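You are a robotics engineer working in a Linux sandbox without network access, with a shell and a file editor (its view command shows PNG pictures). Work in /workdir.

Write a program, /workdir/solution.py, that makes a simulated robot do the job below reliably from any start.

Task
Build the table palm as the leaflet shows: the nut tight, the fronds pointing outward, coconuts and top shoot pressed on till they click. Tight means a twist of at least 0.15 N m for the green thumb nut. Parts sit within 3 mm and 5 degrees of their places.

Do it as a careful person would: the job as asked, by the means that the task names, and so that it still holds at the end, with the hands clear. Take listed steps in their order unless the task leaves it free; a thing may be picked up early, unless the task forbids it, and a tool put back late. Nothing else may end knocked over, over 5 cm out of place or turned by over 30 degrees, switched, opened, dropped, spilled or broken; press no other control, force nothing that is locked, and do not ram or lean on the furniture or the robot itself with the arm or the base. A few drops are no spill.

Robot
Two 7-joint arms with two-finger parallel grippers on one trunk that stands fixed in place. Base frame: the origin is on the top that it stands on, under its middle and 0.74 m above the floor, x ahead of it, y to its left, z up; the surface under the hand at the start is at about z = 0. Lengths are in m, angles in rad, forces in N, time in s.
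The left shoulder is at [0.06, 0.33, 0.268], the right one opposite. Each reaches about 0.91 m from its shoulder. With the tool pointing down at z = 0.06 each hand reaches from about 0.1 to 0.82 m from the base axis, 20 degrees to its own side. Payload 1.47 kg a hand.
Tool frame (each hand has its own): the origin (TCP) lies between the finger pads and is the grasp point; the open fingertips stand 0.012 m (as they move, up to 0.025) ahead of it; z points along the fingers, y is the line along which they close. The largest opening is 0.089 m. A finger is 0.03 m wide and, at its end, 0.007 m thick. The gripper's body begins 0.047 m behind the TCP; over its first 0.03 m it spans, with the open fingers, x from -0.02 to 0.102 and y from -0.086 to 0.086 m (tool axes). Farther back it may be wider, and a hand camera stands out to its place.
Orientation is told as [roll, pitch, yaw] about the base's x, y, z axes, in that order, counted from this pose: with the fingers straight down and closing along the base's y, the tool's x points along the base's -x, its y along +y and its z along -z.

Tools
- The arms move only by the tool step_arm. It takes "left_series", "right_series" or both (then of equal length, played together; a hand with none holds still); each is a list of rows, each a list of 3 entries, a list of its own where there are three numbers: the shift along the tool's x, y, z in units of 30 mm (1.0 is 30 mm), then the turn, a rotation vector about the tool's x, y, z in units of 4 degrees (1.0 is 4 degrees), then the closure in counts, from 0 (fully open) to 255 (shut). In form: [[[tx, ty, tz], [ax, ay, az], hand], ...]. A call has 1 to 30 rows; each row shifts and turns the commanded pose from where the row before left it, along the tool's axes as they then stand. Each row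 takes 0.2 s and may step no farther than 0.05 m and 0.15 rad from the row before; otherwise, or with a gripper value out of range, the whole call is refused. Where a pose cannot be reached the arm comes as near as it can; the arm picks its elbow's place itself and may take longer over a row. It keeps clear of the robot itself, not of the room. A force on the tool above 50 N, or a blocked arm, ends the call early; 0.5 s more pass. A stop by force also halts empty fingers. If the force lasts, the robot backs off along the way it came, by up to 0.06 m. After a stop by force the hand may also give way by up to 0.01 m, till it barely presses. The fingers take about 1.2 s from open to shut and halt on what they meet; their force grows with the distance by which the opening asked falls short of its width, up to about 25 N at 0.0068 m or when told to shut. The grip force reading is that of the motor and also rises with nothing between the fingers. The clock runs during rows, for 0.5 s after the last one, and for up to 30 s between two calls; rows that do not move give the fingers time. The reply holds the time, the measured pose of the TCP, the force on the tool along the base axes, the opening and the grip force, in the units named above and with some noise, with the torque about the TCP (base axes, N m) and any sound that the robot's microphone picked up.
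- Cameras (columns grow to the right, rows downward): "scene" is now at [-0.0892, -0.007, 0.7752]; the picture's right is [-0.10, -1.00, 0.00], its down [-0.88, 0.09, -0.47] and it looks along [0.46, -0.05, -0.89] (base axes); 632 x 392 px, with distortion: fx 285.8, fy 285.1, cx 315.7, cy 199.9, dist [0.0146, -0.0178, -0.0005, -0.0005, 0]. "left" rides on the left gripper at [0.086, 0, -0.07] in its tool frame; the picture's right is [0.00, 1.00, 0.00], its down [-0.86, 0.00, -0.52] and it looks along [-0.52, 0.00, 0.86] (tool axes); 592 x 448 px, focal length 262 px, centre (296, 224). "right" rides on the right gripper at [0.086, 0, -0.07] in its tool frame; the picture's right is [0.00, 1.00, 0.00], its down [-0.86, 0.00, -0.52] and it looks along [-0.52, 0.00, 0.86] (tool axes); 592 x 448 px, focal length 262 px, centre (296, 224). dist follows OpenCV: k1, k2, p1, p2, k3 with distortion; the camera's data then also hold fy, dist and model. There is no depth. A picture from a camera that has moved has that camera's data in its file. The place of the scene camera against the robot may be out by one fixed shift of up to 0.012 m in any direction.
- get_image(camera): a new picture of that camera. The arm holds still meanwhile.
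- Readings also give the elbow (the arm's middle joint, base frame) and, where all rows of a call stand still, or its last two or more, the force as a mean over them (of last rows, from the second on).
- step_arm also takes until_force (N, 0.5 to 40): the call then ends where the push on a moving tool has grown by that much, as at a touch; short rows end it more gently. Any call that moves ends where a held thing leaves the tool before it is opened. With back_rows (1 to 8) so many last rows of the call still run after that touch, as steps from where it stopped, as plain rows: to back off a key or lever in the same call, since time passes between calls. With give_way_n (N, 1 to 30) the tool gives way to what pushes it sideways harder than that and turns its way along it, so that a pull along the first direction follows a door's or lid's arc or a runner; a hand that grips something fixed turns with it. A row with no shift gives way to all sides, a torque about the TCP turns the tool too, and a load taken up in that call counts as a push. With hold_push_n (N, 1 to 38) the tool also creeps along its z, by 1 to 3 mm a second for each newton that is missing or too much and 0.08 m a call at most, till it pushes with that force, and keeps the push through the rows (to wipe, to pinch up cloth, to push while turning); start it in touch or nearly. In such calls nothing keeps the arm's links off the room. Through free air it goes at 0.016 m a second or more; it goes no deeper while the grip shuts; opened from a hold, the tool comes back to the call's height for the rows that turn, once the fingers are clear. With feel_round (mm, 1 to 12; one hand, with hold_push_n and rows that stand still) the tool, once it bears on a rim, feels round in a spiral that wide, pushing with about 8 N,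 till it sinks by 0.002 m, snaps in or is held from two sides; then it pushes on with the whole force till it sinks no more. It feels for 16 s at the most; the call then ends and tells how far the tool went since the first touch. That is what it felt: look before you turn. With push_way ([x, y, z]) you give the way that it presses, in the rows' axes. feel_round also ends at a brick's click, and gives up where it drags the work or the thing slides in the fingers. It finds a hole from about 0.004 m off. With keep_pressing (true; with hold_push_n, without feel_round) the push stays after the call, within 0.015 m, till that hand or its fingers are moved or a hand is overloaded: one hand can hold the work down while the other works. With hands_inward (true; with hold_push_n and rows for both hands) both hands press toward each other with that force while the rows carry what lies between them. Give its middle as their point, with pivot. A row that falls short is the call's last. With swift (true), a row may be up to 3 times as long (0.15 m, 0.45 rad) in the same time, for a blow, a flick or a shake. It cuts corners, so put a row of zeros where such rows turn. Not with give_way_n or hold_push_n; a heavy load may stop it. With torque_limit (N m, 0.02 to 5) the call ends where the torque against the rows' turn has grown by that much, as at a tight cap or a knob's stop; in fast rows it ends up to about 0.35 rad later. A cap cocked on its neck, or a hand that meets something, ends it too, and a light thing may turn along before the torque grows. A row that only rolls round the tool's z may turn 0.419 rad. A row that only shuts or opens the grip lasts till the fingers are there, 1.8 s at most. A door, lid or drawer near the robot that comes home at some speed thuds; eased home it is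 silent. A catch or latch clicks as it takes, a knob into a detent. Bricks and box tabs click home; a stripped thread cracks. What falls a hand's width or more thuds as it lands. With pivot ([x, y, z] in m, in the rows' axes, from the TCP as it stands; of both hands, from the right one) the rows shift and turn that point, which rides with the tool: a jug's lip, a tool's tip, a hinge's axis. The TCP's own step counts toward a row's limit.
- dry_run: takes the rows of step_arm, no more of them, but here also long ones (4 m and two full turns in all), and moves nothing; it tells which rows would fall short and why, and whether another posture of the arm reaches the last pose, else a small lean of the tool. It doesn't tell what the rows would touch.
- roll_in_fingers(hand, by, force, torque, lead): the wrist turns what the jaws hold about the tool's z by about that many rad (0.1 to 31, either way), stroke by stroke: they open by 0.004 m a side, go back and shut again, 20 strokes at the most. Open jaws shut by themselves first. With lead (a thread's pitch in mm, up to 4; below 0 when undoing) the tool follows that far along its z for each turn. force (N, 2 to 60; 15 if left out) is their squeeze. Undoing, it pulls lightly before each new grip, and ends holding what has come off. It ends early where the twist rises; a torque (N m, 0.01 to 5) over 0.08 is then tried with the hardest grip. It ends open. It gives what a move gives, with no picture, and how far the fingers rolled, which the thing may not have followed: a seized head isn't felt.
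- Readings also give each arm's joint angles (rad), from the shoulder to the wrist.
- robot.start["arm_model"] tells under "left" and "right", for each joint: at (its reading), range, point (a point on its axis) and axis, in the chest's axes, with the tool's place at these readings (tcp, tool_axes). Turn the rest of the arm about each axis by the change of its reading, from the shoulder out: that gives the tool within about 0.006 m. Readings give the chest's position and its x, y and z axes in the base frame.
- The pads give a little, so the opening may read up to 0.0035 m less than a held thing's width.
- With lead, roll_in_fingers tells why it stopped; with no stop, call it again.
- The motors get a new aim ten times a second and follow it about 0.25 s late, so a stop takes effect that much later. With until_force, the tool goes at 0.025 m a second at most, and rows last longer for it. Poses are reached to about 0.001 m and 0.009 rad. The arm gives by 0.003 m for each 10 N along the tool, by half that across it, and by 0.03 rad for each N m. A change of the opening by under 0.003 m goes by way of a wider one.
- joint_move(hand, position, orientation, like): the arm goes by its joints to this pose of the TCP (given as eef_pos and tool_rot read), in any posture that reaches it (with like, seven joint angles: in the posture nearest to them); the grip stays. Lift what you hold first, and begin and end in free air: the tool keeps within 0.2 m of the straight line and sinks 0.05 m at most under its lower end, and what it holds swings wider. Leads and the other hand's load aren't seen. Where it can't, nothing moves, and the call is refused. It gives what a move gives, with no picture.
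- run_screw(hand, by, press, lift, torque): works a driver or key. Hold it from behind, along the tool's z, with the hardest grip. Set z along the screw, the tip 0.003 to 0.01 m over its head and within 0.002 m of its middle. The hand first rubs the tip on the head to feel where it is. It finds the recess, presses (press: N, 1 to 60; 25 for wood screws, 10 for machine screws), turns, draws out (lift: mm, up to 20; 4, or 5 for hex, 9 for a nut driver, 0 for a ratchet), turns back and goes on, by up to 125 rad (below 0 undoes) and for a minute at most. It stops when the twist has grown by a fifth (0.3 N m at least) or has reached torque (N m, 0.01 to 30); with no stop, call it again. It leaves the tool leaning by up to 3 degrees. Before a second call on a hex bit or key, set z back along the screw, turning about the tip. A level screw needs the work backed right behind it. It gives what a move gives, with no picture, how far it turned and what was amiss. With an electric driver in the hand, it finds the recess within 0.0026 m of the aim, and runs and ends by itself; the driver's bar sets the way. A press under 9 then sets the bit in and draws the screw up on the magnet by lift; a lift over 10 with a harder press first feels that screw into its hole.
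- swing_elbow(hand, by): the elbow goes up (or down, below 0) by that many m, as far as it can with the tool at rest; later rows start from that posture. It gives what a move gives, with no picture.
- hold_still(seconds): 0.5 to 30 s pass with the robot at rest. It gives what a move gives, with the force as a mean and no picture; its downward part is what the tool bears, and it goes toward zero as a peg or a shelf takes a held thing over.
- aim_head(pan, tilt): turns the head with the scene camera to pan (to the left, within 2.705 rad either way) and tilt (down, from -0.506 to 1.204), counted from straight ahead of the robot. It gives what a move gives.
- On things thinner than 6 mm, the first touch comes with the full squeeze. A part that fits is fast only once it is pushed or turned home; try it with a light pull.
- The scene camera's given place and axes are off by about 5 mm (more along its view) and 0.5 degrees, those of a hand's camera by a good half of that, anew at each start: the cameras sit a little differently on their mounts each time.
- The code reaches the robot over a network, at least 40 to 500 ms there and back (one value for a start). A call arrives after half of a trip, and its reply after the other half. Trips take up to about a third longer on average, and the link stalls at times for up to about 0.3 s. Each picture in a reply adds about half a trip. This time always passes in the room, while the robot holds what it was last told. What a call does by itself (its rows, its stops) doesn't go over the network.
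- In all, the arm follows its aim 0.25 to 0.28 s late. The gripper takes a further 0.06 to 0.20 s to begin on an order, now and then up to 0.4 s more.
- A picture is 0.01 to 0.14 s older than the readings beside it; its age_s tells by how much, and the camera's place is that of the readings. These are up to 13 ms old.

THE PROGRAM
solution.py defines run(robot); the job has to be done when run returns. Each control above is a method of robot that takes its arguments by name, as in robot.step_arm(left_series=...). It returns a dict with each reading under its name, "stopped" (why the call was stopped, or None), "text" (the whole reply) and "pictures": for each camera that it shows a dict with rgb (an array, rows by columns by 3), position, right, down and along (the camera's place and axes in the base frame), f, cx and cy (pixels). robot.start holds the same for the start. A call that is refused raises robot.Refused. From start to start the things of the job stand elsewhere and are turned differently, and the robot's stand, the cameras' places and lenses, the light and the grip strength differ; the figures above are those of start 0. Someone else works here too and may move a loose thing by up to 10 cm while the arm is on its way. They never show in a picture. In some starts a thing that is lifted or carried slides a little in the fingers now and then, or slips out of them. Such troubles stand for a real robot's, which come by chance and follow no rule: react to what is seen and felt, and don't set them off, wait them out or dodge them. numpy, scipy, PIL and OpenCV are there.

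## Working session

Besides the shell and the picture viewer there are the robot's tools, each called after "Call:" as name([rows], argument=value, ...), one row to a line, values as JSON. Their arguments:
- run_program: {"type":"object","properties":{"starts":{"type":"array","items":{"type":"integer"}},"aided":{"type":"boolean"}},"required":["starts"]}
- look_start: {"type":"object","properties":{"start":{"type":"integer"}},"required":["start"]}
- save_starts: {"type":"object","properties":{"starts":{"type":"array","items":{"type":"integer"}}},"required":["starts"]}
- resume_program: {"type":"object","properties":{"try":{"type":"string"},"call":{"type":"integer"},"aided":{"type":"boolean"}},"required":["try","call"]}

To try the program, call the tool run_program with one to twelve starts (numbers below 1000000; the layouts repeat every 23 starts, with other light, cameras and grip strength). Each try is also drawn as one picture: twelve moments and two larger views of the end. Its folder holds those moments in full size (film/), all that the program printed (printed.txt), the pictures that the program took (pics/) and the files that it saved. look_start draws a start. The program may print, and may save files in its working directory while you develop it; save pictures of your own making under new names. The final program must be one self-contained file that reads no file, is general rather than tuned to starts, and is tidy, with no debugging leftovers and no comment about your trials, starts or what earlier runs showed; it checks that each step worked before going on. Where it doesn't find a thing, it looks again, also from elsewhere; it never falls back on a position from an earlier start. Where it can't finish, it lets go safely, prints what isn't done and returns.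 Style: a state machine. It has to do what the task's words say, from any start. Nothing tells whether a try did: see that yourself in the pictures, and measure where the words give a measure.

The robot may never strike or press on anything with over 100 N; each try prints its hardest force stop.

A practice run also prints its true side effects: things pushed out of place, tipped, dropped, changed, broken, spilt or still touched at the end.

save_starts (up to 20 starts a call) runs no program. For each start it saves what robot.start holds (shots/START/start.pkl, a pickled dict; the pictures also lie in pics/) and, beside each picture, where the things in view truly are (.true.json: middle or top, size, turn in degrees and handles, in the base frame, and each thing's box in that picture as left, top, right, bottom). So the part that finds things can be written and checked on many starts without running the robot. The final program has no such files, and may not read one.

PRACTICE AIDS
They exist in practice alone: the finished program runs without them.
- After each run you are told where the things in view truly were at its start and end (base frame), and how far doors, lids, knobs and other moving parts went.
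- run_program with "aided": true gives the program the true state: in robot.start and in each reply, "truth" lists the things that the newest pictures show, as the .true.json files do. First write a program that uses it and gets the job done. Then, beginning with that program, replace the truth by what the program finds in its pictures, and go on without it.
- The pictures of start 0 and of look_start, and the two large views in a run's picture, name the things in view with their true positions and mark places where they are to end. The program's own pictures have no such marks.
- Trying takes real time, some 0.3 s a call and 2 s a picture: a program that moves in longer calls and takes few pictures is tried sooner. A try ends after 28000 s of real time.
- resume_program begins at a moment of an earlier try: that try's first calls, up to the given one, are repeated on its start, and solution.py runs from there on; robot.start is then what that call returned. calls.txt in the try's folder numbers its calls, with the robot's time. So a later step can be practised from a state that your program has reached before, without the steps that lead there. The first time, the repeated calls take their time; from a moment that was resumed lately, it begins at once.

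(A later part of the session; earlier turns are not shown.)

```bash
cd /workdir/dev; cat lg.sh; ./lg.sh 028_start205 520 665 200 | grep -v "^ #.*n1 "
```

```text
#!/bin/bash
# lg.sh run_start from to : compact log lines
sed -n "$2,$3p" /workdir/runs/$1*/log.txt | sed -E -e 's/ step_arm//' -e 's/ cpu [0-9]+ [0-9:]+( [0-9]+MB)?//' -e 's/stopped in row ([0-9]+) \((left|right) hand\):/STOP\1/' -e 's/the force on the tool changed by as much.?/force/' -e "s/'until_force'/uf/" -e 's/, / /g' -e 's/  +/ /g' | cut -c1-${4:-190}
 #452 782.9 l n16 [0.2745 0.0248 0.0751] F[0.3 -0.4 0.4] M[0.02 -0.01 0.0] g0.0415/0 
locate 0.58 survey 0.62
== plan coconut call 453
== take coconut call 453
step take:l 1.4 a-10/0 > mount:l 0.8 a-10/0 open 34 at [255. 8. 0.] tool [-61. -10. -0.] out [-0. -0. 0.04]
 #456 789.9 l n16 [0.2569 0.0059 0.0762] F[0.2 -0.1 0.4] M[-0.03 -0.01 -0.02] g0.0337/0 
hover 0.52
 refit [-0.2 0.2 0. 0. 0. -1.3]
 #458 793.0 {uf: 5} l n10 [0.2553 0.0056 0.0406] F[-0.3 0.2 -0.3] M[-0.01 0.02 -0.02] g0.0337/0 
 #459 794.3 {uf: 5} l n3 [0.2551 0.0057 0.0357] F[0.4 0.9 -0.5] M[0.02 0.02 0.0] g0.0337/0 
gap 19.7 of 20.4 [-0.2 0.1 -0.2 4. -0.1 -2.4]
in hand 0.54/0.50/0.00 [-0.5 -0. -1.9 -0. -1. -0. ]
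== lift coconut call 462
 #463 798.9 l n6 [0.256 0.0056 0.076] F[0.6 0.6 -0.5] M[-0.02 0.02 -0.01] g0.0197/28 
 #464 802.6 l n15 [0.256 0.0058 0.0757] F[1.3 -0.1 0.1] M[0.04 -0.01 0.02] g0.0197/28 
load [0.05 0.04 0.04]
in hand 0.64/0.65/0.54 [-0. 0. -0.2 -0. -0.6 0. ]
== proceed coconut call 465
step mount:l 1.1 a-10/0 open 34 at [287. 201. 121.] tool [-45. -10. -0.] out None
== bring coconut call 465
 #467 806.8 l n14 [0.2888 0.1988 0.1927] F[0.3 -0.3 0.2] M[-0.01 0.0 -0.01] g0.0197/28 
in hand 0.36/0.38/0.54 [ 0. -0.1 -0.4 0. -0.6 -0. ]
target 0.59/0.57 [ 1.2 0.4 -0. -0. 0. 0.1]
 #469 809.3 {uf: 5} l n7 [0.289 0.1981 0.1709] F[0.7 -0.4 -0.1] M[-0.02 0.02 0.01] g0.0197/28 
 #470 810.6 {uf: 5} l n3 [0.2902 0.1982 0.167] F[0.2 -0.1 0.5] M[-0.02 0.03 0.01] g0.0197/28 
== enter coconut call 470
over seat [ 0.7 -0.1 10.2 1.1 3.8 3.4]
 #471 813.3 {uf: 4} l n10 [0.2899 0.1988 0.1561] F[-0.2 0.0 0.9] M[0.05 -0.01 0.0] g0.0197/28 STOP10 the force on the tool changed by as muc ['heard: snap']
 sunk [ 0.5 0.3 -0.7 -6. 1. 3.9]
entered at peck 0 [0. 0.]
== seat coconut call 471
 #473 816.0 l n3 [0.2898 0.1988 0.1684] F[-0.6 0.0 0.0] M[0.04 0.0 0.01] g0.0275/0 
 #474 817.7 l n5 [0.2898 0.1987 0.1964] F[-0.7 0.1 -0.3] M[0.01 -0.01 0.01] g0.0275/0 
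== check coconut call 474
sighting coconut 0.50 [ 1.4 -0.5 1. 0.2 -0. -0.8]
== choose coconut call 475
== locate coconut call 475
 #477 821.8 l n10 [0.4256 0.1221 0.3991] F[-1.2 0.9 0.4] M[0.01 0.0 -0.01] g0.0275/0 
 #478 824.9 joint_move {'hand': 'left' 'position': [0.21656421978026744 0.7622178912114866 0.39985518610792015] 'orientation': [0.0 0.0 -1.919862177193762] 'like': [-1.2217689000338714 -0.032231362789
 #479 828.1 joint_move {'hand': 'right' 'position': [0.29394915847055353 0.019037629777718675 0.4007424035439918] 'orientation': [0.0 0.0 -2.3038346126325147] 'like': [0.980893472649688 -0.16930438978
 #481 832.3 r n13 [0.1975 -0.1266 0.0756] F[-0.3 0.6 0.9] M[0.03 -0.02 -0.02] g0.0277/0 
 #484 836.8 r n16 [0.2343 -0.1206 0.0755] F[-0.3 0.0 0.0] M[0.0 0.02 0.0] g0.0277/0 
locate 0.65 survey 0.69
== plan coconut call 485
== take coconut call 485
step take:r 2.0 a-10/7 > mount:r 1.1 a-10/7 open 34 at [ 212. -108. 0.] tool [ 58. -10. 0.] out [-0. 0. 0.04]
 #488 843.4 r n16 [0.2107 -0.11 0.0767] F[-0.5 0.5 0.1] M[-0.02 0.03 -0.01] g0.0338/0 
hover 0.67
 refit [-0.1 0.1 0. -0. 0. -2.1]
 #490 846.4 {uf: 5} r n10 [0.2105 -0.1098 0.0408] F[-0.2 1.4 0.2] M[0.07 0.02 0.04] g0.0338/0 
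 #491 847.7 {uf: 5} r n3 [0.2097 -0.1098 0.037] F[-0.2 0.6 -0.5] M[-0.01 -0.05 0.01] g0.0338/0 
gap 20.4 of 20.4 [-0.2 0.4 0.1 7.3 -2.6 0.7]
in hand 0.59/0.58/0.00 [ 0.1 -0.1 -0. -0.2 -2.1 0.2]
== lift coconut call 494
 #495 852.8 r n6 [0.2101 -0.1099 0.0773] F[0.1 0.3 0.2] M[0.02 0.02 -0.02] g0.0204/28 
 #496 856.5 r n15 [0.2101 -0.11 0.0771] F[-0.2 0.0 -0.4] M[-0.02 0.02 0.02] g0.0204/28 
load [-0.12 -0.01 0.02]
in hand 0.67/0.65/0.59 [-0. 0. 0.5 -0.2 -0.4 0.2]
== proceed coconut call 497
step mount:r 1.0 a-10/7 open 34 at [244. 213. 121.] tool [ 30. -10. 0.] out None
== bring coconut call 497
 #499 861.6 r n19 [0.2425 0.2118 0.1939] F[0.1 0.1 0.3] M[0.03 0.0 0.01] g0.0204/28 
in hand 0.49/0.51/0.59 [-0. 0. 0.6 -0.1 -0.3 0.1]
target 0.46/0.46 [ 0.3 -0.1 -0. -0. -0. -0.5]
 #501 864.1 {uf: 5} r n7 [0.2424 0.2116 0.1725] F[0.0 -0.4 0.2] M[0.01 0.0 -0.02] g0.0204/28 
 #502 865.5 {uf: 5} r n3 [0.2421 0.2104 0.1698] F[-0.1 -0.3 -1.0] M[-0.02 -0.01 0.02] g0.0204/28 
== enter coconut call 502
over seat [ 0.2 -0.7 11.2 1.6 7.2 0.3]
 #503 868.4 {uf: 4} r n11 [0.2427 0.2115 0.1575] F[-0.1 -0.5 0.5] M[0.03 -0.05 0.0] g0.0204/28 STOP11 the force on the tool changed by as mu ['heard: snap']
 sunk [ 0.9 0.4 -1.1 2.6 5.4 0.3]
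entered at peck 0 [0. 0.]
== seat coconut call 503
 #505 871.4 r n3 [0.2418 0.2119 0.1691] F[-0.2 0.3 -0.5] M[-0.04 -0.02 -0.02] g0.0277/0 
 #506 873.1 r n5 [0.2429 0.2111 0.1973] F[0.2 0.4 -0.1] M[0.0 -0.01 -0.02] g0.0277/0 
== check coconut call 506
sighting coconut 0.20 [ 0.7 0.1 -1. 0.1 0.2 -0.5]
== choose coconut call 507
== locate crown call 507
 #509 877.7 r n11 [0.2698 0.0331 0.4002] F[0.1 -0.1 0.6] M[0.02 0.0 -0.02] g0.0277/0 
 #510 881.2 joint_move {'hand': 'right' 'position': [0.21760392309228002 -0.762079992237515 0.4009960536127843] 'orientation': [0.0 0.0 1.9198621771937623] 'like': [-1.2218287565930877 -0.031884743463
 #511 884.6 joint_move {'hand': 'left' 'position': [0.26923495385045976 -0.033771383939495414 0.39985518610792015] 'orientation': [0.0 0.0 1.8632032232431548] 'like': [1.047162008749913 -0.16963077521
 #513 888.1 l n13 [0.1147 -0.0999 0.0767] F[-0.3 -0.8 -0.1] M[-0.02 -0.02 0.0] g0.0275/0 
 #516 893.5 l n21 [0.0953 -0.1471 0.0873] F[-0.8 -0.3 0.5] M[0.02 -0.02 0.01] g0.0275/0 
locate 0.72 survey 0.68
== plan crown call 517
== take crown call 517
step take:l 0.7 a0/0 > mount:l 0.5 a0/0 open 42 at [ 111. -141. 0.] tool [-58. -0. -0.] out [-0. -0. 0.04]
 #520 900.4 l n17 [0.1108 -0.141 0.0793] F[0.4 0.4 0.9] M[-0.01 -0.01 -0.01] g0.0415/0 
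hover 0.65
 refit [ 0.1 -0.1 -0. 0. 0. -0. ]
 #522 903.5 {uf: 5} l n10 [0.1103 -0.1409 0.0436] F[-0.3 -0.3 0.4] M[-0.02 0.04 0.02] g0.0415/0 
 #523 904.8 {uf: 5} l n3 [0.1113 -0.1404 0.0394] F[-0.8 -0.3 -0.4] M[0.01 0.02 -0.02] g0.0415/0 
gap 27.0 of 28.0 [ 0.4 0.2 0. -1.1 1.7 1.3]
in hand 0.63/0.60/0.00 [ 0.2 -0. -0.9 0.3 0.2 0. ]
== lift crown call 526
 #527 909.4 l n6 [0.1115 -0.1402 0.0796] F[0.1 -0.3 -0.4] M[-0.01 0.0 0.02] g0.0270/28 
in hand 0.61/0.61/0.63 [ 0. 0. 0. 0. -0.1 0. ]
== proceed crown call 528
step mount:l 0.5 a0/0 open 42 at [270. 220. 150.] tool [-30. 0. -0.] out None
== bring crown call 528
 #530 915.8 l n25 [0.2699 0.2194 0.2566] F[-0.4 0.3 0.2] M[0.01 0.04 0.01] g0.0270/27 
in hand 0.66/0.66/0.63 [ 0.1 -0. 0.2 0.1 -0. 0.1]
target 0.47/0.44 [1.6 1. 0. 0. 0. 1.7]
 #532 918.4 {uf: 5} l n7 [0.2695 0.2193 0.2352] F[0.7 -0.5 -1.4] M[0.01 0.02 -0.02] g0.0270/28 
 #533 919.7 {uf: 5} l n3 [0.2692 0.2195 0.2307] F[-0.3 0.7 -0.3] M[-0.01 0.0 0.01] g0.0270/28 
== enter crown call 533
over seat [ 0. -0.7 41.2 -5.3 0.8 -2. ]
 #534 922.8 {uf: 4} l n12 [0.2692 0.2204 0.2141] F[1.0 0.8 -0.1] M[0.04 -0.02 -0.01] g0.0270/28 
 sunk [ 0. 0.2 24.6 -5.3 0.8 -2. ]
entered at peck 0 [0. 0.]
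== seat crown call 534
 #535 924.3 {uf: 12} l n4 [0.2693 0.2203 0.1963] F[-0.4 0.0 -0.9] M[-0.01 0.04 -0.03] g0.0270/28 
 sunk [ 0.1 0.1 6.8 -7.1 1.8 -2. ]
 #536 927.1 {uf: 4} l n12 [0.2694 0.2199 0.189] F[0.1 -0.2 0.7] M[-0.02 0.01 -0.02] g0.0270/28 STOP10 the force on the tool changed by as muc 
 sunk [ 0.2 -0.3 -0.5 -5.3 0.8 -2. ]
 #538 929.5 l n3 [0.2693 0.22 0.2006] F[-0.3 -0.3 -0.6] M[-0.06 -0.02 0.04] g0.0351/0 
 #539 931.2 l n5 [0.2689 0.2203 0.2287] F[0.2 1.2 0.5] M[-0.04 0.03 0.0] g0.0351/0 
== check crown call 539
sighting crown 0.69 [ 0.7 -0.1 0.5 0. -0.5 -0.7]
== choose crown call 540
== survey crown call 540
 #542 934.5 l n9 [0.4317 0.1352 0.3987] F[-0.4 -0.1 -0.6] M[0.01 -0.02 0.03] g0.0351/0 
 #543 937.6 joint_move {'hand': 'left' 'position': [0.21659447818828614 0.7621694278583487 0.39964681960228293] 'orientation': [0.0 0.0 -1.919862177193762] 'like': [-1.2217689000338714 -0.032231362789
 #544 943.5 l n26 [0.2855 0.2238 0.3794] F[-0.4 -0.8 0.8] M[0.0 -0.01 0.02] g0.0000/22 r n26 [-0.0044 -0.5711 0.3812] F[-0.3 -0.5 -1.0] M[-0.02 0.0 -0.01] g0.0001/23 
 #547 945.6 l n4 [0.3111 0.2787 0.3794] F[0.2 -0.3 0.7] M[0.03 0.02 0.01] g0.0000/21 r n4 [0.0531 -0.5857 0.3816] F[-0.5 0.3 0.1] M[0.0 0.02 0.0] g0.0001/23 
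 #550 948.0 l n5 [0.3398 0.1982 0.3792] F[-0.5 -0.5 -0.4] M[-0.03 0.04 0.01] g0.0000/21 r n5 [-0.0197 -0.6276 0.38] F[-0.7 0.2 -1.9] M[-0.02 -0.02 0.02] g0.0001/23 
 #553 951.9 l n13 [0.251 0.4906 0.3797] F[0.6 -0.5 0.0] M[0.01 0.01 -0.02] g0.0000/22 r n13 [0.2518 -0.49 0.3811] F[-0.4 0.4 0.4] M[0.02 0.02 0.0] g0.0001/22 
 #556 954.0 l n4 [0.2127 0.5359 0.3801] F[-0.1 -0.4 0.2] M[-0.04 -0.01 0.05] g0.0000/22 r n4 [0.29 -0.4432 0.3813] F[-0.4 0.1 -0.3] M[0.03 0.0 -0.01] g0.0001/22 
 #559 956.3 l n5 [0.2976 0.5286 0.3783] F[0.2 -0.2 0.1] M[0.01 0.01 -0.03] g0.0000/21 r n5 [0.299 -0.5285 0.3807] F[0.7 0.5 0.2] M[0.01 0.0 -0.04] g0.0001/22 
 #562 960.2 l n13 [-0.0044 0.5701 0.3792] F[0.1 0.7 -1.3] M[0.0 0.01 0.03] g0.0000/22 r n13 [0.288 -0.2245 0.3808] F[-0.8 0.2 0.0] M[0.01 -0.03 0.02] g0.0001/23 
 #565 962.4 l n4 [-0.0631 0.5552 0.3802] F[0.1 -0.6 0.9] M[0.02 -0.05 0.02] g0.0000/22 r n4 [0.2617 -0.1706 0.3815] F[-0.6 -0.4 -0.4] M[0.03 -0.01 -0.01] g0.0001/23 
 #568 964.7 l n5 [-0.0203 0.6288 0.3802] F[0.5 -0.4 0.2] M[0.02 -0.02 0.01] g0.0000/22 r n5 [0.3416 -0.199 0.3813] F[0.1 -0.2 0.4] M[0.01 0.0 0.0] g0.0001/22 
 #571 968.8 l n14 [0.2103 0.8881 0.3785] F[0.3 0.4 0.0] M[-0.02 -0.03 0.01] g0.0000/22 r n14 [0.6113 -0.15 0.3807] F[0.5 0.5 0.3] M[0.01 0.03 -0.03] g0.0001/23 
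 #574 970.9 l n4 [0.1514 0.905 0.3783] F[0.2 -0.5 0.5] M[0.01 0.0 -0.02] g0.0000/21 r n4 [0.5926 -0.0943 0.3806] F[0.6 0.3 0.1] M[-0.01 -0.02 0.0] g0.0001/23 
```

```bash
cd /workdir/dev; ./lg.sh 028_start205 672 790 170 | grep -v "^ #.*n1 "
```

```text
 #595 994.2 l n5 [0.6682 0.1325 0.3785] F[0.6 0.2 0.0] M[0.03 -0.01 0.05] g0.0000/22 r n5 [0.2278 -0.9473 0.3801] F[-0.3 -0.7 -0.8] M[0.0 0.01 0.01] g0.0001/23 
 #598 1001.5 l n30 [0.2175 0.7628 0.3992] F[-0.5 -0.3 0.1] M[0.0 0.03 0.0] g0.0000/22 r n30 [0.2187 -0.7613 0.4001] F[0.9 0.3 -0.7] M[0.02 -0.02 -0.02] g0.0001/22 
found nut 0.56 [ 88. 437. 10.] tilt 0
== choose crown call 599
== locate nut call 599
 #600 1010.6 joint_move {'hand': 'left' 'position': [0.1718801125140897 0.7342085171239258 0.3995802339051164] 'orientation': [0.0 0.0 -1.8849555921538759] 'like': [-1.29
 #602 1014.3 l n14 [0.0932 0.4558 0.1238] F[0.3 0.6 0.1] M[-0.02 0.01 0.01] g0.0000/22 
 #605 1018.0 l n12 [0.0377 0.4728 0.1669] F[0.2 0.0 -0.8] M[-0.02 -0.01 -0.02] g0.0000/22 
locate 0.63 survey 0.56
== plan nut call 606
== take nut call 606
step take:l 4.8 b-30/0 > put down:l 1.6 b-30/0 > take:r 0.6 a0/0 > mount:r 0.0 a0/0 open 39 at [ 89. 437. -0.] tool [ 94. -30. 0.] out [-0. -0. 0.04]
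 #609 1024.6 l n10 [0.0873 0.4463 0.0708] F[-0.4 0.2 -0.6] M[-0.03 -0.02 0.03] g0.0391/0 
hover 0.65
 refit [ 0. -0.2 0. -0. 0. 1.3]
 #611 1027.6 {uf: 5} l n10 [0.0878 0.446 0.0349] F[-0.1 -0.6 0.7] M[-0.03 0.0 -0.04] g0.0391/0 
 #612 1029.0 {uf: 5} l n3 [0.0877 0.4459 0.0299] F[0.8 -0.3 0.4] M[0.02 -0.04 -0.02] g0.0391/0 
gap 24.2 of 25.2 [ 0.5 -0.3 -0.6 -0.6 1.7 2.9]
in hand 0.69/0.65/0.00 [ 0.1 -0. 1.5 -0. -1.4 0.1]
== lift nut call 615
 #616 1033.6 l n6 [0.0872 0.4459 0.0709] F[1.1 0.0 -0.1] M[0.02 0.0 0.0] g0.0242/28 
in hand 0.80/0.82/0.69 [-0. -0. 0.7 0. 0.1 -0. ]
== proceed nut call 617
step put down:l 1.6 b-30/0 > take:r 0.6 a0/0 > mount:r 0.0 a0/0 open 39 at [162. -28. 0.] tool [-70. -30. -0.] out None
== put_down nut call 617
 #619 1042.1 l n30 [0.2989 0.1064 0.1112] F[0.2 0.6 -0.4] M[-0.01 -0.01 0.01] g0.0242/28 
 #620 1044.8 l n10 [0.1639 -0.0361 0.0567] F[0.2 0.1 0.3] M[0.02 -0.01 0.02] g0.0043/1 
!! TROUBLE Setback('the part has left the fingers')
== recover nut call 620
 #621 1045.7 l n2 [0.1641 -0.036 0.0566] F[-0.2 0.2 0.1] M[0.0 -0.01 -0.04] g0.0000/22 STOP1 the held thing left the tool; the comman 
 #623 1048.5 l n3 [0.1642 -0.0366 0.0685] F[-0.1 0.6 0.6] M[0.02 -0.03 -0.03] g0.0319/0 
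 #624 1050.2 l n5 [0.1639 -0.0359 0.0965] F[-0.9 0.5 -0.3] M[0.02 -0.01 -0.02] g0.0319/0 
== choose nut call 624
== seek nut call 624
 #626 1053.4 l n11 [0.2689 -0.033 0.4001] F[0.2 0.2 -0.4] M[-0.01 0.02 0.01] g0.0319/0 
 #627 1055.6 joint_move {'hand': 'left' 'position': [0.2694274892913545 -0.03403635303846933 0.3999993861049648] 'orientation': [0.0 0.0 2.1336815362644552] 'like': [1.04
 #629 1058.3 l n9 [0.154 -0.0054 0.2336] F[0.6 0.0 -0.7] M[-0.01 0.0 0.01] g0.0319/0 
 #632 1060.5 l n4 [0.2023 0.0087 0.2335] F[0.1 -0.3 0.1] M[0.04 -0.02 0.01] g0.0319/0 
 #635 1062.7 l n5 [0.1402 0.0434 0.2341] F[0.3 0.3 -1.1] M[-0.01 0.01 0.01] g0.0319/0 
== choose nut call 636
found nut 0.66 [192. -22. 13.] tilt 90
== locate nut call 636
 #638 1095.5 l n8 [0.1823 0.005 0.0735] F[0.1 -0.2 0.1] M[0.0 -0.04 -0.01] g0.0319/0 
 #641 1099.7 l n15 [0.1656 -0.0332 0.0738] F[0.5 1.0 -0.2] M[0.0 -0.04 0.0] g0.0319/0 
locate 0.67 survey 0.66
== plan nut call 642
!! TROUBLE Setback('no way to take the nut')
== recover nut call 642
== choose nut call 642
== locate nut call 642
 #644 1131.5 l n3 [0.1657 -0.0333 0.0738] F[-0.1 -0.2 -0.5] M[0.0 0.01 0.01] g0.0319/0 
 #647 1135.8 l n15 [0.1821 0.004 0.0725] F[0.2 0.0 -0.2] M[0.0 0.0 0.0] g0.0319/0 
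locate 0.67 survey 0.67
== plan nut call 648
!! TROUBLE Setback('no way to take the nut')
== recover nut call 648
== choose nut call 648
== locate nut call 648
 #650 1167.5 l n3 [0.1821 0.004 0.0725] F[-0.3 0.1 1.2] M[0.0 0.0 0.0] g0.0319/0 
 #653 1171.8 l n15 [0.1649 -0.0332 0.0731] F[-0.2 0.3 -0.3] M[0.02 -0.02 0.01] g0.0319/0 
locate 0.69 survey 0.67
== plan nut call 654
!! TROUBLE Setback('no way to take the nut')
== recover nut call 654
== choose nut call 654
== locate nut call 654
 #656 1203.6 l n3 [0.1651 -0.0332 0.0731] F[-0.2 1.0 0.1] M[0.02 0.0 0.0] g0.0319/0 
 #659 1207.8 l n15 [0.1827 0.0054 0.0725] F[0.1 -0.3 0.4] M[0.01 0.0 -0.01] g0.0319/0 
locate 0.69 survey 0.69
== plan nut call 660
!! TROUBLE Setback('no way to take the nut')
== recover nut call 660
== choose nut call 660
== locate nut call 660
 #662 1239.6 l n3 [0.1827 0.0054 0.0725] F[0.1 -0.1 0.0] M[-0.01 -0.02 0.01] g0.0319/0 
 #665 1243.8 l n15 [0.1662 -0.0329 0.0726] F[-0.5 0.4 0.2] M[0.0 -0.01 -0.01] g0.0319/0 
locate 0.69 survey 0.69
== plan nut call 666
!! TROUBLE Setback('no way to take the nut')
== recover nut call 666
== choose nut call 666
== locate nut call 666
 #668 1275.6 l n3 [0.1654 -0.0334 0.0737] F[0.0 0.2 0.0] M[-0.01 0.0 0.01] g0.0319/0 
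 #671 1279.8 l n15 [0.1829 0.0047 0.0728] F[0.0 0.2 -0.8] M[0.01 -0.01 -0.03] g0.0319/0 
locate 0.66 survey 0.69
== plan nut call 672
!! TROUBLE Setback('no way to take the nut')
== recover nut call 672
== choose nut call 672
== locate nut call 672
 #674 1311.6 l n3 [0.1829 0.0047 0.0728] F[-0.5 0.0 1.0] M[-0.01 0.0 -0.01] g0.0319/0 
 #677 1316.6 l n15 [0.1661 -0.0341 0.0736] F[-0.1 0.0 0.1] M[0.03 0.02 0.01] g0.0319/0 
locate 0.68 survey 0.66
== plan nut call 678
!! TROUBLE Setback('no way to take the nut')
== recover nut call 678
== choose nut call 678
== locate nut call 678
 #680 1348.4 l n3 [0.1661 -0.034 0.0735] F[-0.5 0.6 0.2] M[0.02 -0.02 0.01] g0.0319/0 
 #683 1352.6 l n15 [0.1827 0.0046 0.0737] F[0.2 -0.4 0.2] M[-0.02 -0.01 0.02] g0.0319/0 
locate 0.69 survey 0.68
== plan nut call 684
!! TROUBLE Setback('no way to take the nut')
== recover nut call 684
== choose nut call 684
== locate nut call 684
 #686 1384.4 l n3 [0.1828 0.0046 0.0737] F[0.5 0.3 0.3] M[-0.02 -0.03 0.01] g0.0319/0 
 #689 1388.6 l n15 [0.1664 -0.0332 0.0737] F[-1.1 0.0 0.1] M[0.01 -0.02 0.01] g0.0319/0 
locate 0.69 survey 0.69
== plan nut call 690
!! TROUBLE Setback('no way to take the nut')
== recover nut call 690
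== choose nut call 690
== locate nut call 690
```

```bash
cd /workdir/dev; cat src/f_parts.py; n=$(grep -an "TROUBLE" ../runs/028_start191/log.txt | head -1 | cut -d: -f1); ./lg.sh 028_start191 $((n-22)) $((n+45)) 170
```

```text
# ---------------------------------------------------------------- the parts (sizes in mm, z up as built in)

UPRIGHT, UPSIDE_DOWN, ON_SIDE, IN_RACK = (0, 0, -1), (0, 0, 1), (1, 0, 0), (0.03, 0, -1)
RACK_FLOOR = 5.5 * MM
SOCKETS, SLOTS = circle(26 * MM, 8 * MM, 3), circle(30.8 * MM, 14 * MM, 6)


def turned(*profile, corners=24):
    return lathe(*profile, corners=corners) * MM


def hole(radius, z, centre=(0, 0)):
    return circle(radius * MM, z * MM, 16, centre)


def sixfold(points):
    return [carry(turn(z=k * 60 * DEG), np.array(points) * MM) for k in range(6)]


def ring_shape(name, half_width, dot_radius, colour):
    corner = half_width / np.cos(15 * DEG)
    body = carry(turn(z=15 * DEG), turned((corner, 7.2), (corner, 15.6), corners=12))
    foot = turned((half_width - 4.5, 0), (half_width - 4.5, 7.2))
    dots = carry(turn(z=15 * DEG), circle(dot_radius, 15.9, 12) * MM)
    return Shape(name, [body, foot], colour, [hole(4.3, 15.7)], dots, 30 * DEG, [UPRIGHT, UPSIDE_DOWN, ON_SIDE])


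def frond_shape():
    tab, block = grid((-5.7, 5.7), (-1.7, 1.7), (0, 12.2)), grid((-7.9, 7.9), (-2.8, 2.8), (12.2, 33.2))
    stalk = np.vstack([grid((x,), (-1.5, 1.5), (z - 1.5, z + 1.5)) for x, z in ((7.9, 32.4), (18, 39.2))])
    cuts = [np.array([(x, 0, z + 1.3), (x, width, z - droop), (x, -width, z - droop)]) for x, z, width, droop in (
        (18, 39.4, 1.5, 1), (34, 44.8, 12.3, 2.8), (53, 46.5, 15.7, 4.6), (72, 41.5, 12.8, 3.7), (89, 31.5, 5.1, 2.1),
        (101.5, 21.3, 1, 0))]
    solids = [tab, block, stalk] + [np.vstack(pair) for pair in zip(cuts, cuts[1:])]
    beads = np.array([(33.8, 0, 48.1), (53.2, 0, 49.5), (72.6, 0, 44.4), (89.6, 0, 34.6)])
    rests = [(0.2, 0, -0.98), IN_RACK, (-0.09, 0.37, 0.93), (-0.09, -0.37, 0.93), (0.1, 0.91, -0.39),
             (0.1, -0.91, -0.39)]
    return Shape("frond", [solid * MM for solid in solids], (-0.75, -0.56), [], beads * MM, 360 * DEG, rests)


RINGS = [ring_shape("large ring", 25.1, 21.5, (0.34, -0.24)),
         ring_shape("medium ring", 21.1, 17.5, (0.47, -0.58)),
         ring_shape("small ring", 17.4, 13.5, (0.2, -0.67))]
BASE = Shape("base", [turned((62.3, 0), (62.3, 12), corners=36), turned((60, 12), (25, 23)),
                      turned((4, 23), (4, 186), (3.2, 187), corners=12)], (0.08, -0.22), rests=[UPRIGHT])
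COLLAR = Shape("collar", [turned((34.8, 0), (34.8, 8), corners=36), turned((10.8, 8), (10.8, 30))], (0.28, -0.2),
               [hole(4.5, 30)] + [hole(4.0, 8, socket[:2]) for socket in SOCKETS],
               period=120 * DEG, rests=[UPRIGHT, UPSIDE_DOWN, (0.675, 0, 0.737)])
CROWN = Shape("crown", [turned((42.4, 0), (42.4, 14), corners=36), turned((14, 14), (14, 26))], (-0.75, -0.56),
              [hole(4.5, 26)] + sixfold(grid((23.4, 38.2), (-3.5, 3.5), (14,))[[0, 1, 3, 2]]),
              period=60 * DEG, rests=[UPRIGHT, UPSIDE_DOWN, (0.39, 0, 0.92)])
NUT = Shape("nut", [turned((8.6, 0), (8.6, 6.5)), turned((12.6, 6.5), (12.6, 19), (11.6, 20))], (-0.68, -0.51),
            [hole(4.4, 20)], rests=[UPRIGHT, UPSIDE_DOWN, ON_SIDE])
COCONUT = Shape("coconut", [turned((2.9, 0), (2.9, 6.5), corners=12),
                            turned((4.5, 6.5), (10, 10.9), (10.2, 20.5), (6.3, 25), (1, 28.2))], (0.3, -0.33),
                rests=[UPRIGHT, (0.84, 0, -0.54), ON_SIDE, (0.75, 0, 0.66)])
SHOOT = Shape("top shoot", [turned((3.5, 0), (3.5, 6.5), corners=12), turned((6.8, 6.5), (6.8, 22), (3, 25))]
              + sixfold([(0, 0, 22), (4.9, 0, 30), (7.7, 0, 30), (6.4, 2.4, 30), (6.4, -2.4, 30), (10.8, 0, 44.6)]),
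              (-0.4, -0.98), period=60 * DEG, rests=[UPRIGHT, (0.86, 0.5, -0.07)])
FROND = frond_shape()
KIT = {BASE: 1, RINGS[0]: 2, RINGS[1]: 2, RINGS[2]: 2, COLLAR: 1, COCONUT: 3, CROWN: 1, NUT: 1, FROND: 6, SHOOT: 1}
ROD_TOP = 0.187
== check coconut call 337
sighting coconut 0.37 [-0.1 -0.7 0. 0.1 0. -0.6]
== choose coconut call 338
== locate coconut call 338
 #340 575.6 l n12 [0.2378 -0.2304 0.077] F[0.0 -0.2 1.0] M[0.04 -0.02 0.0] g0.0278/0 
 #343 579.5 l n15 [0.247 -0.2553 0.0787] F[0.5 0.6 1.2] M[-0.03 0.0 -0.02] g0.0278/0 
locate 0.62 survey 0.67
== plan coconut call 344
== take coconut call 344
step take:l 1.2 a0/0 > mount:l 1.2 a0/0 open 34 at [ 254. -239. 0.] tool [-77. -0. 0.] out [0. 0. 0.04]
 #345 582.0 l n1 [0.247 -0.2553 0.0787] F[0.5 -0.1 -0.5] M[-0.01 -0.01 0.01] g0.0336/0 
 #347 587.2 l n22 [0.2543 -0.2397 0.0751] F[0.0 -0.1 0.6] M[0.02 0.0 -0.01] g0.0336/0 
hover 0.56
 refit [-0.1 0.4 0. 0. -0. 0.3]
 #349 590.0 {uf: 5} l n10 [0.2545 -0.2379 0.0376] F[0.1 0.3 0.3] M[-0.02 -0.01 -0.02] g0.0336/0 
 #350 591.2 {uf: 5} l n3 [0.2536 -0.2393 0.0347] F[1.1 -0.2 0.8] M[-0.01 0.04 0.02] g0.0336/0 
 #351 592.6 l n1 [0.2536 -0.2393 0.0346] F[0.8 -0.1 0.6] M[0.0 0.04 0.02] g0.0202/24 
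 #352 593.4 l n1 [0.2536 -0.2393 0.0346] F[-0.5 -0.2 0.6] M[-0.02 0.03 0.01] g0.0202/25 
gap 20.2 of 20.4 [-0.2 -0.6 0.5 -8.1 -5. 0.9]
in hand 0.43/0.45/0.00 [-0.3 0. -1.6 0.1 -1. -0.1]
== lift coconut call 353
 #354 595.4 l n6 [0.2535 -0.2391 0.0753] F[-0.1 0.0 -0.6] M[-0.02 0.0 -0.02] g0.0052/1 
!! TROUBLE Setback('the part did not come up')
== recover coconut call 354
 #355 596.3 l n2 [0.2533 -0.239 0.075] F[-0.5 0.5 -0.6] M[-0.02 -0.01 -0.04] g0.0000/20 STOP2 the held thing left the tool; the comman 
 #356 597.7 l n1 [0.2533 -0.239 0.0749] F[-1.2 0.3 0.1] M[0.0 0.02 0.0] g0.0279/0 
 #357 598.9 l n3 [0.2533 -0.2386 0.0864] F[-0.2 -0.6 0.0] M[0.0 -0.01 0.01] g0.0279/0 
 #358 600.5 l n5 [0.2531 -0.2391 0.1149] F[0.8 0.4 0.2] M[-0.02 -0.02 -0.01] g0.0279/0 
== choose coconut call 358
== seek coconut call 358
 #360 602.5 l n6 [0.2515 -0.2134 0.2437] F[-0.4 -0.1 0.2] M[-0.04 0.01 0.02] g0.0279/0 
 #366 604.5 l n4 [0.2988 -0.197 0.2417] F[0.3 0.2 0.5] M[0.0 0.01 0.01] g0.0279/0 
 #369 606.4 l n5 [0.2347 -0.1673 0.2404] F[-0.1 0.6 0.5] M[-0.01 0.01 0.0] g0.0279/0 
 #372 612.0 l n15 [0.3714 -0.1491 0.1866] F[0.0 -0.1 -0.1] M[0.01 -0.01 -0.02] g0.0279/0 
 #375 613.6 l n4 [0.3279 -0.1759 0.1861] F[0.3 0.5 -0.6] M[0.01 0.03 0.03] g0.0279/0 
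 #378 615.7 l n6 [0.3431 -0.107 0.1866] F[-0.3 1.5 -0.3] M[0.0 0.01 0.02] g0.0279/0 
 #381 625.4 l n30 [0.1132 -0.1512 0.1867] F[-1.0 -0.1 0.2] M[0.02 0.01 -0.01] g0.0279/0 
 #382 627.0 l n4 [0.1173 -0.1833 0.1873] F[0.0 0.0 0.3] M[0.01 0.01 0.03] g0.0279/0 
 #385 628.7 l n4 [0.068 -0.1887 0.1876] F[1.2 0.4 0.0] M[0.0 0.03 -0.01] g0.0279/0 
 #391 635.8 l n28 [0.2658 -0.0925 0.1863] F[-0.1 -0.1 0.2] M[0.01 0.0 0.01] g0.0279/0 
 #394 637.6 l n5 [0.2187 -0.1142 0.1866] F[-0.6 0.3 0.0] M[0.01 0.0 0.02] g0.0279/0 
 #397 639.5 l n5 [0.2436 -0.0487 0.1853] F[-0.1 -0.9 0.7] M[0.01 -0.03 -0.02] g0.0279/0 
== choose coconut call 398
found coconut 0.41 [ -11. -299. 10.] tilt 90
== locate coconut call 398
 #400 646.0 l n8 [0.2693 -0.0333 0.4] F[0.3 -0.1 -0.1] M[0.0 0.02 0.01] g0.0279/0 
 #401 649.6 joint_move {'hand': 'left' 'position': [0.21706600028815956 0.7621573099946009 0.3996380448830277] 'orientation': [0.0 0.0 -1.919862177193762] 'like': [-1.221
 #402 651.5 joint_move {'hand': 'right' 'position': [0.4774180257862208 -0.3758040256912132 0.4008930174480556] 'orientation': [0.0 0.0 3.141592653589793] 'like': [-0.110
 #404 655.2 r n14 [0.5939 -0.3902 0.0733] F[0.3 -0.6 -0.5] M[0.0 0.01 0.03] g0.0281/0 
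 #407 659.4 r n17 [0.6229 -0.3627 0.0726] F[0.4 0.7 -0.2] M[-0.01 -0.01 0.02] g0.0281/0 
locate 0.52 survey 0.47
== plan coconut call 408
== take coconut call 408
step take:r 1.2 a0/0 > mount:r 1.1 a0/0 open 34 at [ 619. -388. 0.] tool [-13. -0. -0.] out [-0. -0. 0.04]
 #409 661.9 r n1 [0.623 -0.3627 0.0725] F[-0.3 -0.2 0.7] M[0.0 0.0 -0.01] g0.0341/0 
 #411 666.2 r n18 [0.6186 -0.3888 0.0751] F[0.7 1.2 0.6] M[0.03 0.03 0.05] g0.0341/0 
hover 0.63
 refit [ 0.1 -0.1 -0. 0. -0. 1.5]
 #413 669.0 {uf: 5} r n10 [0.6189 -0.3888 0.0383] F[0.4 0.1 -0.2] M[-0.01 -0.02 -0.01] g0.0341/0 
 #414 670.2 {uf: 5} r n3 [0.619 -0.3879 0.0355] F[0.5 0.2 0.6] M[-0.03 0.0 -0.01] g0.0341/0 
 #415 671.6 r n1 [0.6191 -0.3879 0.0356] F[0.4 0.9 0.0] M[0.03 -0.01 -0.01] g0.0201/25 
 #416 672.4 r n1 [0.6191 -0.3879 0.0356] F[0.1 0.4 0.5] M[0.0 0.02 -0.02] g0.0201/25 
gap 20.1 of 20.4 [ 0.5 -0.2 0.4 4.9 -1. 4.5]
in hand 0.45/0.49/0.00 [ 0.5 0. 0.9 -0. -0.2 0. ]
== lift coconut call 417
 #418 674.4 r n6 [0.6192 -0.3882 0.0761] F[-0.4 0.1 -0.8] M[-0.01 -0.03 -0.01] g0.0201/25 
 #419 678.0 r n15 [0.6192 -0.3881 0.076] F[0.5 -0.4 -0.5] M[0.01 0.01 0.01] g0.0201/25 
load [0.05 -0.09 -0.16]
```

```bash
cd /workdir/dev; n=$(grep -an "TROUBLE" ../runs/028_start191/log.txt | sed -n 2p | cut -d: -f1); ./lg.sh 028_start191 $((n-22)) $((n+25)) 190; sed -n '/^def straight/,/^def [a-z]*(/p' src/a_geometry.py; grep -a "found\|== seek\|== survey" ../runs/028_start191/log.txt | tail -8
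```

```text
entered at peck 0 [0. 0.]
== seat coconut call 426
 #427 690.9 r n1 [0.3431 -0.0672 0.1543] F[0.7 0.4 -0.1] M[-0.03 0.03 0.01] g0.0282/0 
 #428 692.1 r n3 [0.3428 -0.067 0.1663] F[-0.7 0.2 -0.1] M[0.0 0.01 0.03] g0.0282/0 
 #429 693.7 r n5 [0.3427 -0.0681 0.1934] F[0.1 0.7 0.4] M[-0.01 0.0 0.01] g0.0282/0 
== check coconut call 429
sighting coconut 0.36 [ 0.3 -0.1 -0.3 -0.1 0.1 -0.1]
== choose coconut call 430
== locate coconut call 430
 #432 696.5 r n9 [0.3682 -0.0439 0.4012] F[-0.5 0.5 0.1] M[-0.01 0.03 0.0] g0.0282/0 
 #433 699.0 joint_move {'hand': 'right' 'position': [0.21718660253610295 -0.7618145079893947 0.4007028370389917] 'orientation': [0.0 0.0 1.9198621771937623] 'like': [-1.2217468701177032 -0.0
 #434 703.0 joint_move {'hand': 'left' 'position': [0.2697367343583519 -0.03383196515638128 0.3996380448830277] 'orientation': [0.0 0.0 1.6002879881020766] 'like': [1.04745172290868 -0.16977
 #436 706.6 l n14 [0.0433 -0.193 0.1375] F[-0.3 0.9 0.3] M[-0.01 -0.03 -0.05] g0.0279/0 
 #441 708.5 l n4 [0.0314 -0.2136 0.0839] F[0.1 0.3 0.5] M[0.01 -0.01 0.01] g0.0279/0 
locate 0.32 survey 0.41
== choose coconut call 442
found coconut 0.38 [ -46. -336. 12.] tilt 131
== locate coconut call 442
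 #446 713.2 l n15 [0.2725 -0.033 0.4001] F[-0.2 -0.3 0.2] M[-0.03 0.0 -0.01] g0.0279/0 
 #447 717.4 joint_move {'hand': 'left' 'position': [0.21706699729296147 0.7621461217107625 0.3996072023055388] 'orientation': [0.0 0.0 -1.919862177193762] 'like': [-1.2214327172475052 -0.032
 #448 719.1 joint_move {'hand': 'right' 'position': [-0.01307489801381545 -0.7431751586930041 0.4007028370389917] 'orientation': [0.0 0.0 1.5226975946606256] 'like': [-1.745351378418236 -0.1
 #450 724.4 r n23 [-0.0668 -0.3399 0.1215] F[-0.1 -0.5 -0.4] M[-0.01 0.0 -0.02] g0.0282/0 
!! TROUBLE Refused('row 26 goes too far')
== recover coconut call 451
== choose coconut call 451
== locate coconut call 451
 #453 726.3 r n3 [-0.067 -0.3397 0.1224] F[0.2 -0.8 0.3] M[0.04 0.0 0.0] g0.0282/0 
!! TROUBLE Refused('row 26 goes too far')
== recover coconut call 454
== choose coconut call 454
== locate coconut call 454
 #456 728.3 r n3 [-0.0677 -0.3399 0.1223] F[0.6 -0.1 -1.2] M[0.01 0.01 -0.04] g0.0282/0 
!! TROUBLE Refused('row 26 goes too far')
== recover coconut call 457
== choose coconut call 457
== locate coconut call 457
 #459 730.2 r n3 [-0.0677 -0.3399 0.1223] F[0.7 -0.2 -0.2] M[0.01 0.01 -0.02] g0.0282/0 
!! TROUBLE Refused('row 26 goes too far')
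== recover coconut call 460
== choose coconut call 460
== locate coconut call 460
 #462 732.1 r n3 [-0.0676 -0.3398 0.1221] F[-0.4 1.0 0.2] M[0.0 0.01 0.01] g0.0282/0 
!! TROUBLE Refused('row 26 goes too far')
== recover coconut call 463
== choose coconut call 463
== locate coconut call 463
 #465 734.2 r n3 [-0.0677 -0.3405 0.122] F[0.4 0.5 -0.1] M[0.02 0.02 -0.01] g0.0282/0 
!! TROUBLE Refused('row 26 goes too far')
def straight(start, goal, step=0.03, swing=0.1):
    """Poses on the straight way from start to goal, the start left out."""
    change = difference(goal, start)
    count = int(max(1, np.ceil(norm(change[:3]) / step - 1e-6), np.ceil(norm(change[3:]) / swing - 1e-6)))
    return [nudged(start, change * k / count) for k in range(1, count + 1)]


def distance_to_segment(points, start, end):
    way = np.subtract(end, start)
    return norm(points - start - np.clip((points - start) @ way / (way @ way), 0, 1)[..., None] * way)


def circle(radius, z, corners=36, centre=(0, 0)):
found base 0.48 [320. -81.  94.] tilt 0
found coconut 0.47 [ 620. -389.   14.] tilt 0
found frond 0.45 [258. 181.  27.] tilt 5
found frond 0.44 [210. 181.  27.] tilt 3
found top shoot 0.32 [ 366. -212.   22.] tilt 0
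== seek coconut  call 358 cpu 76 22:28:30 115MB
found coconut 0.41 [ -11. -299.   10.] tilt 90
found coconut 0.38 [ -46. -336.   12.] tilt 131
```

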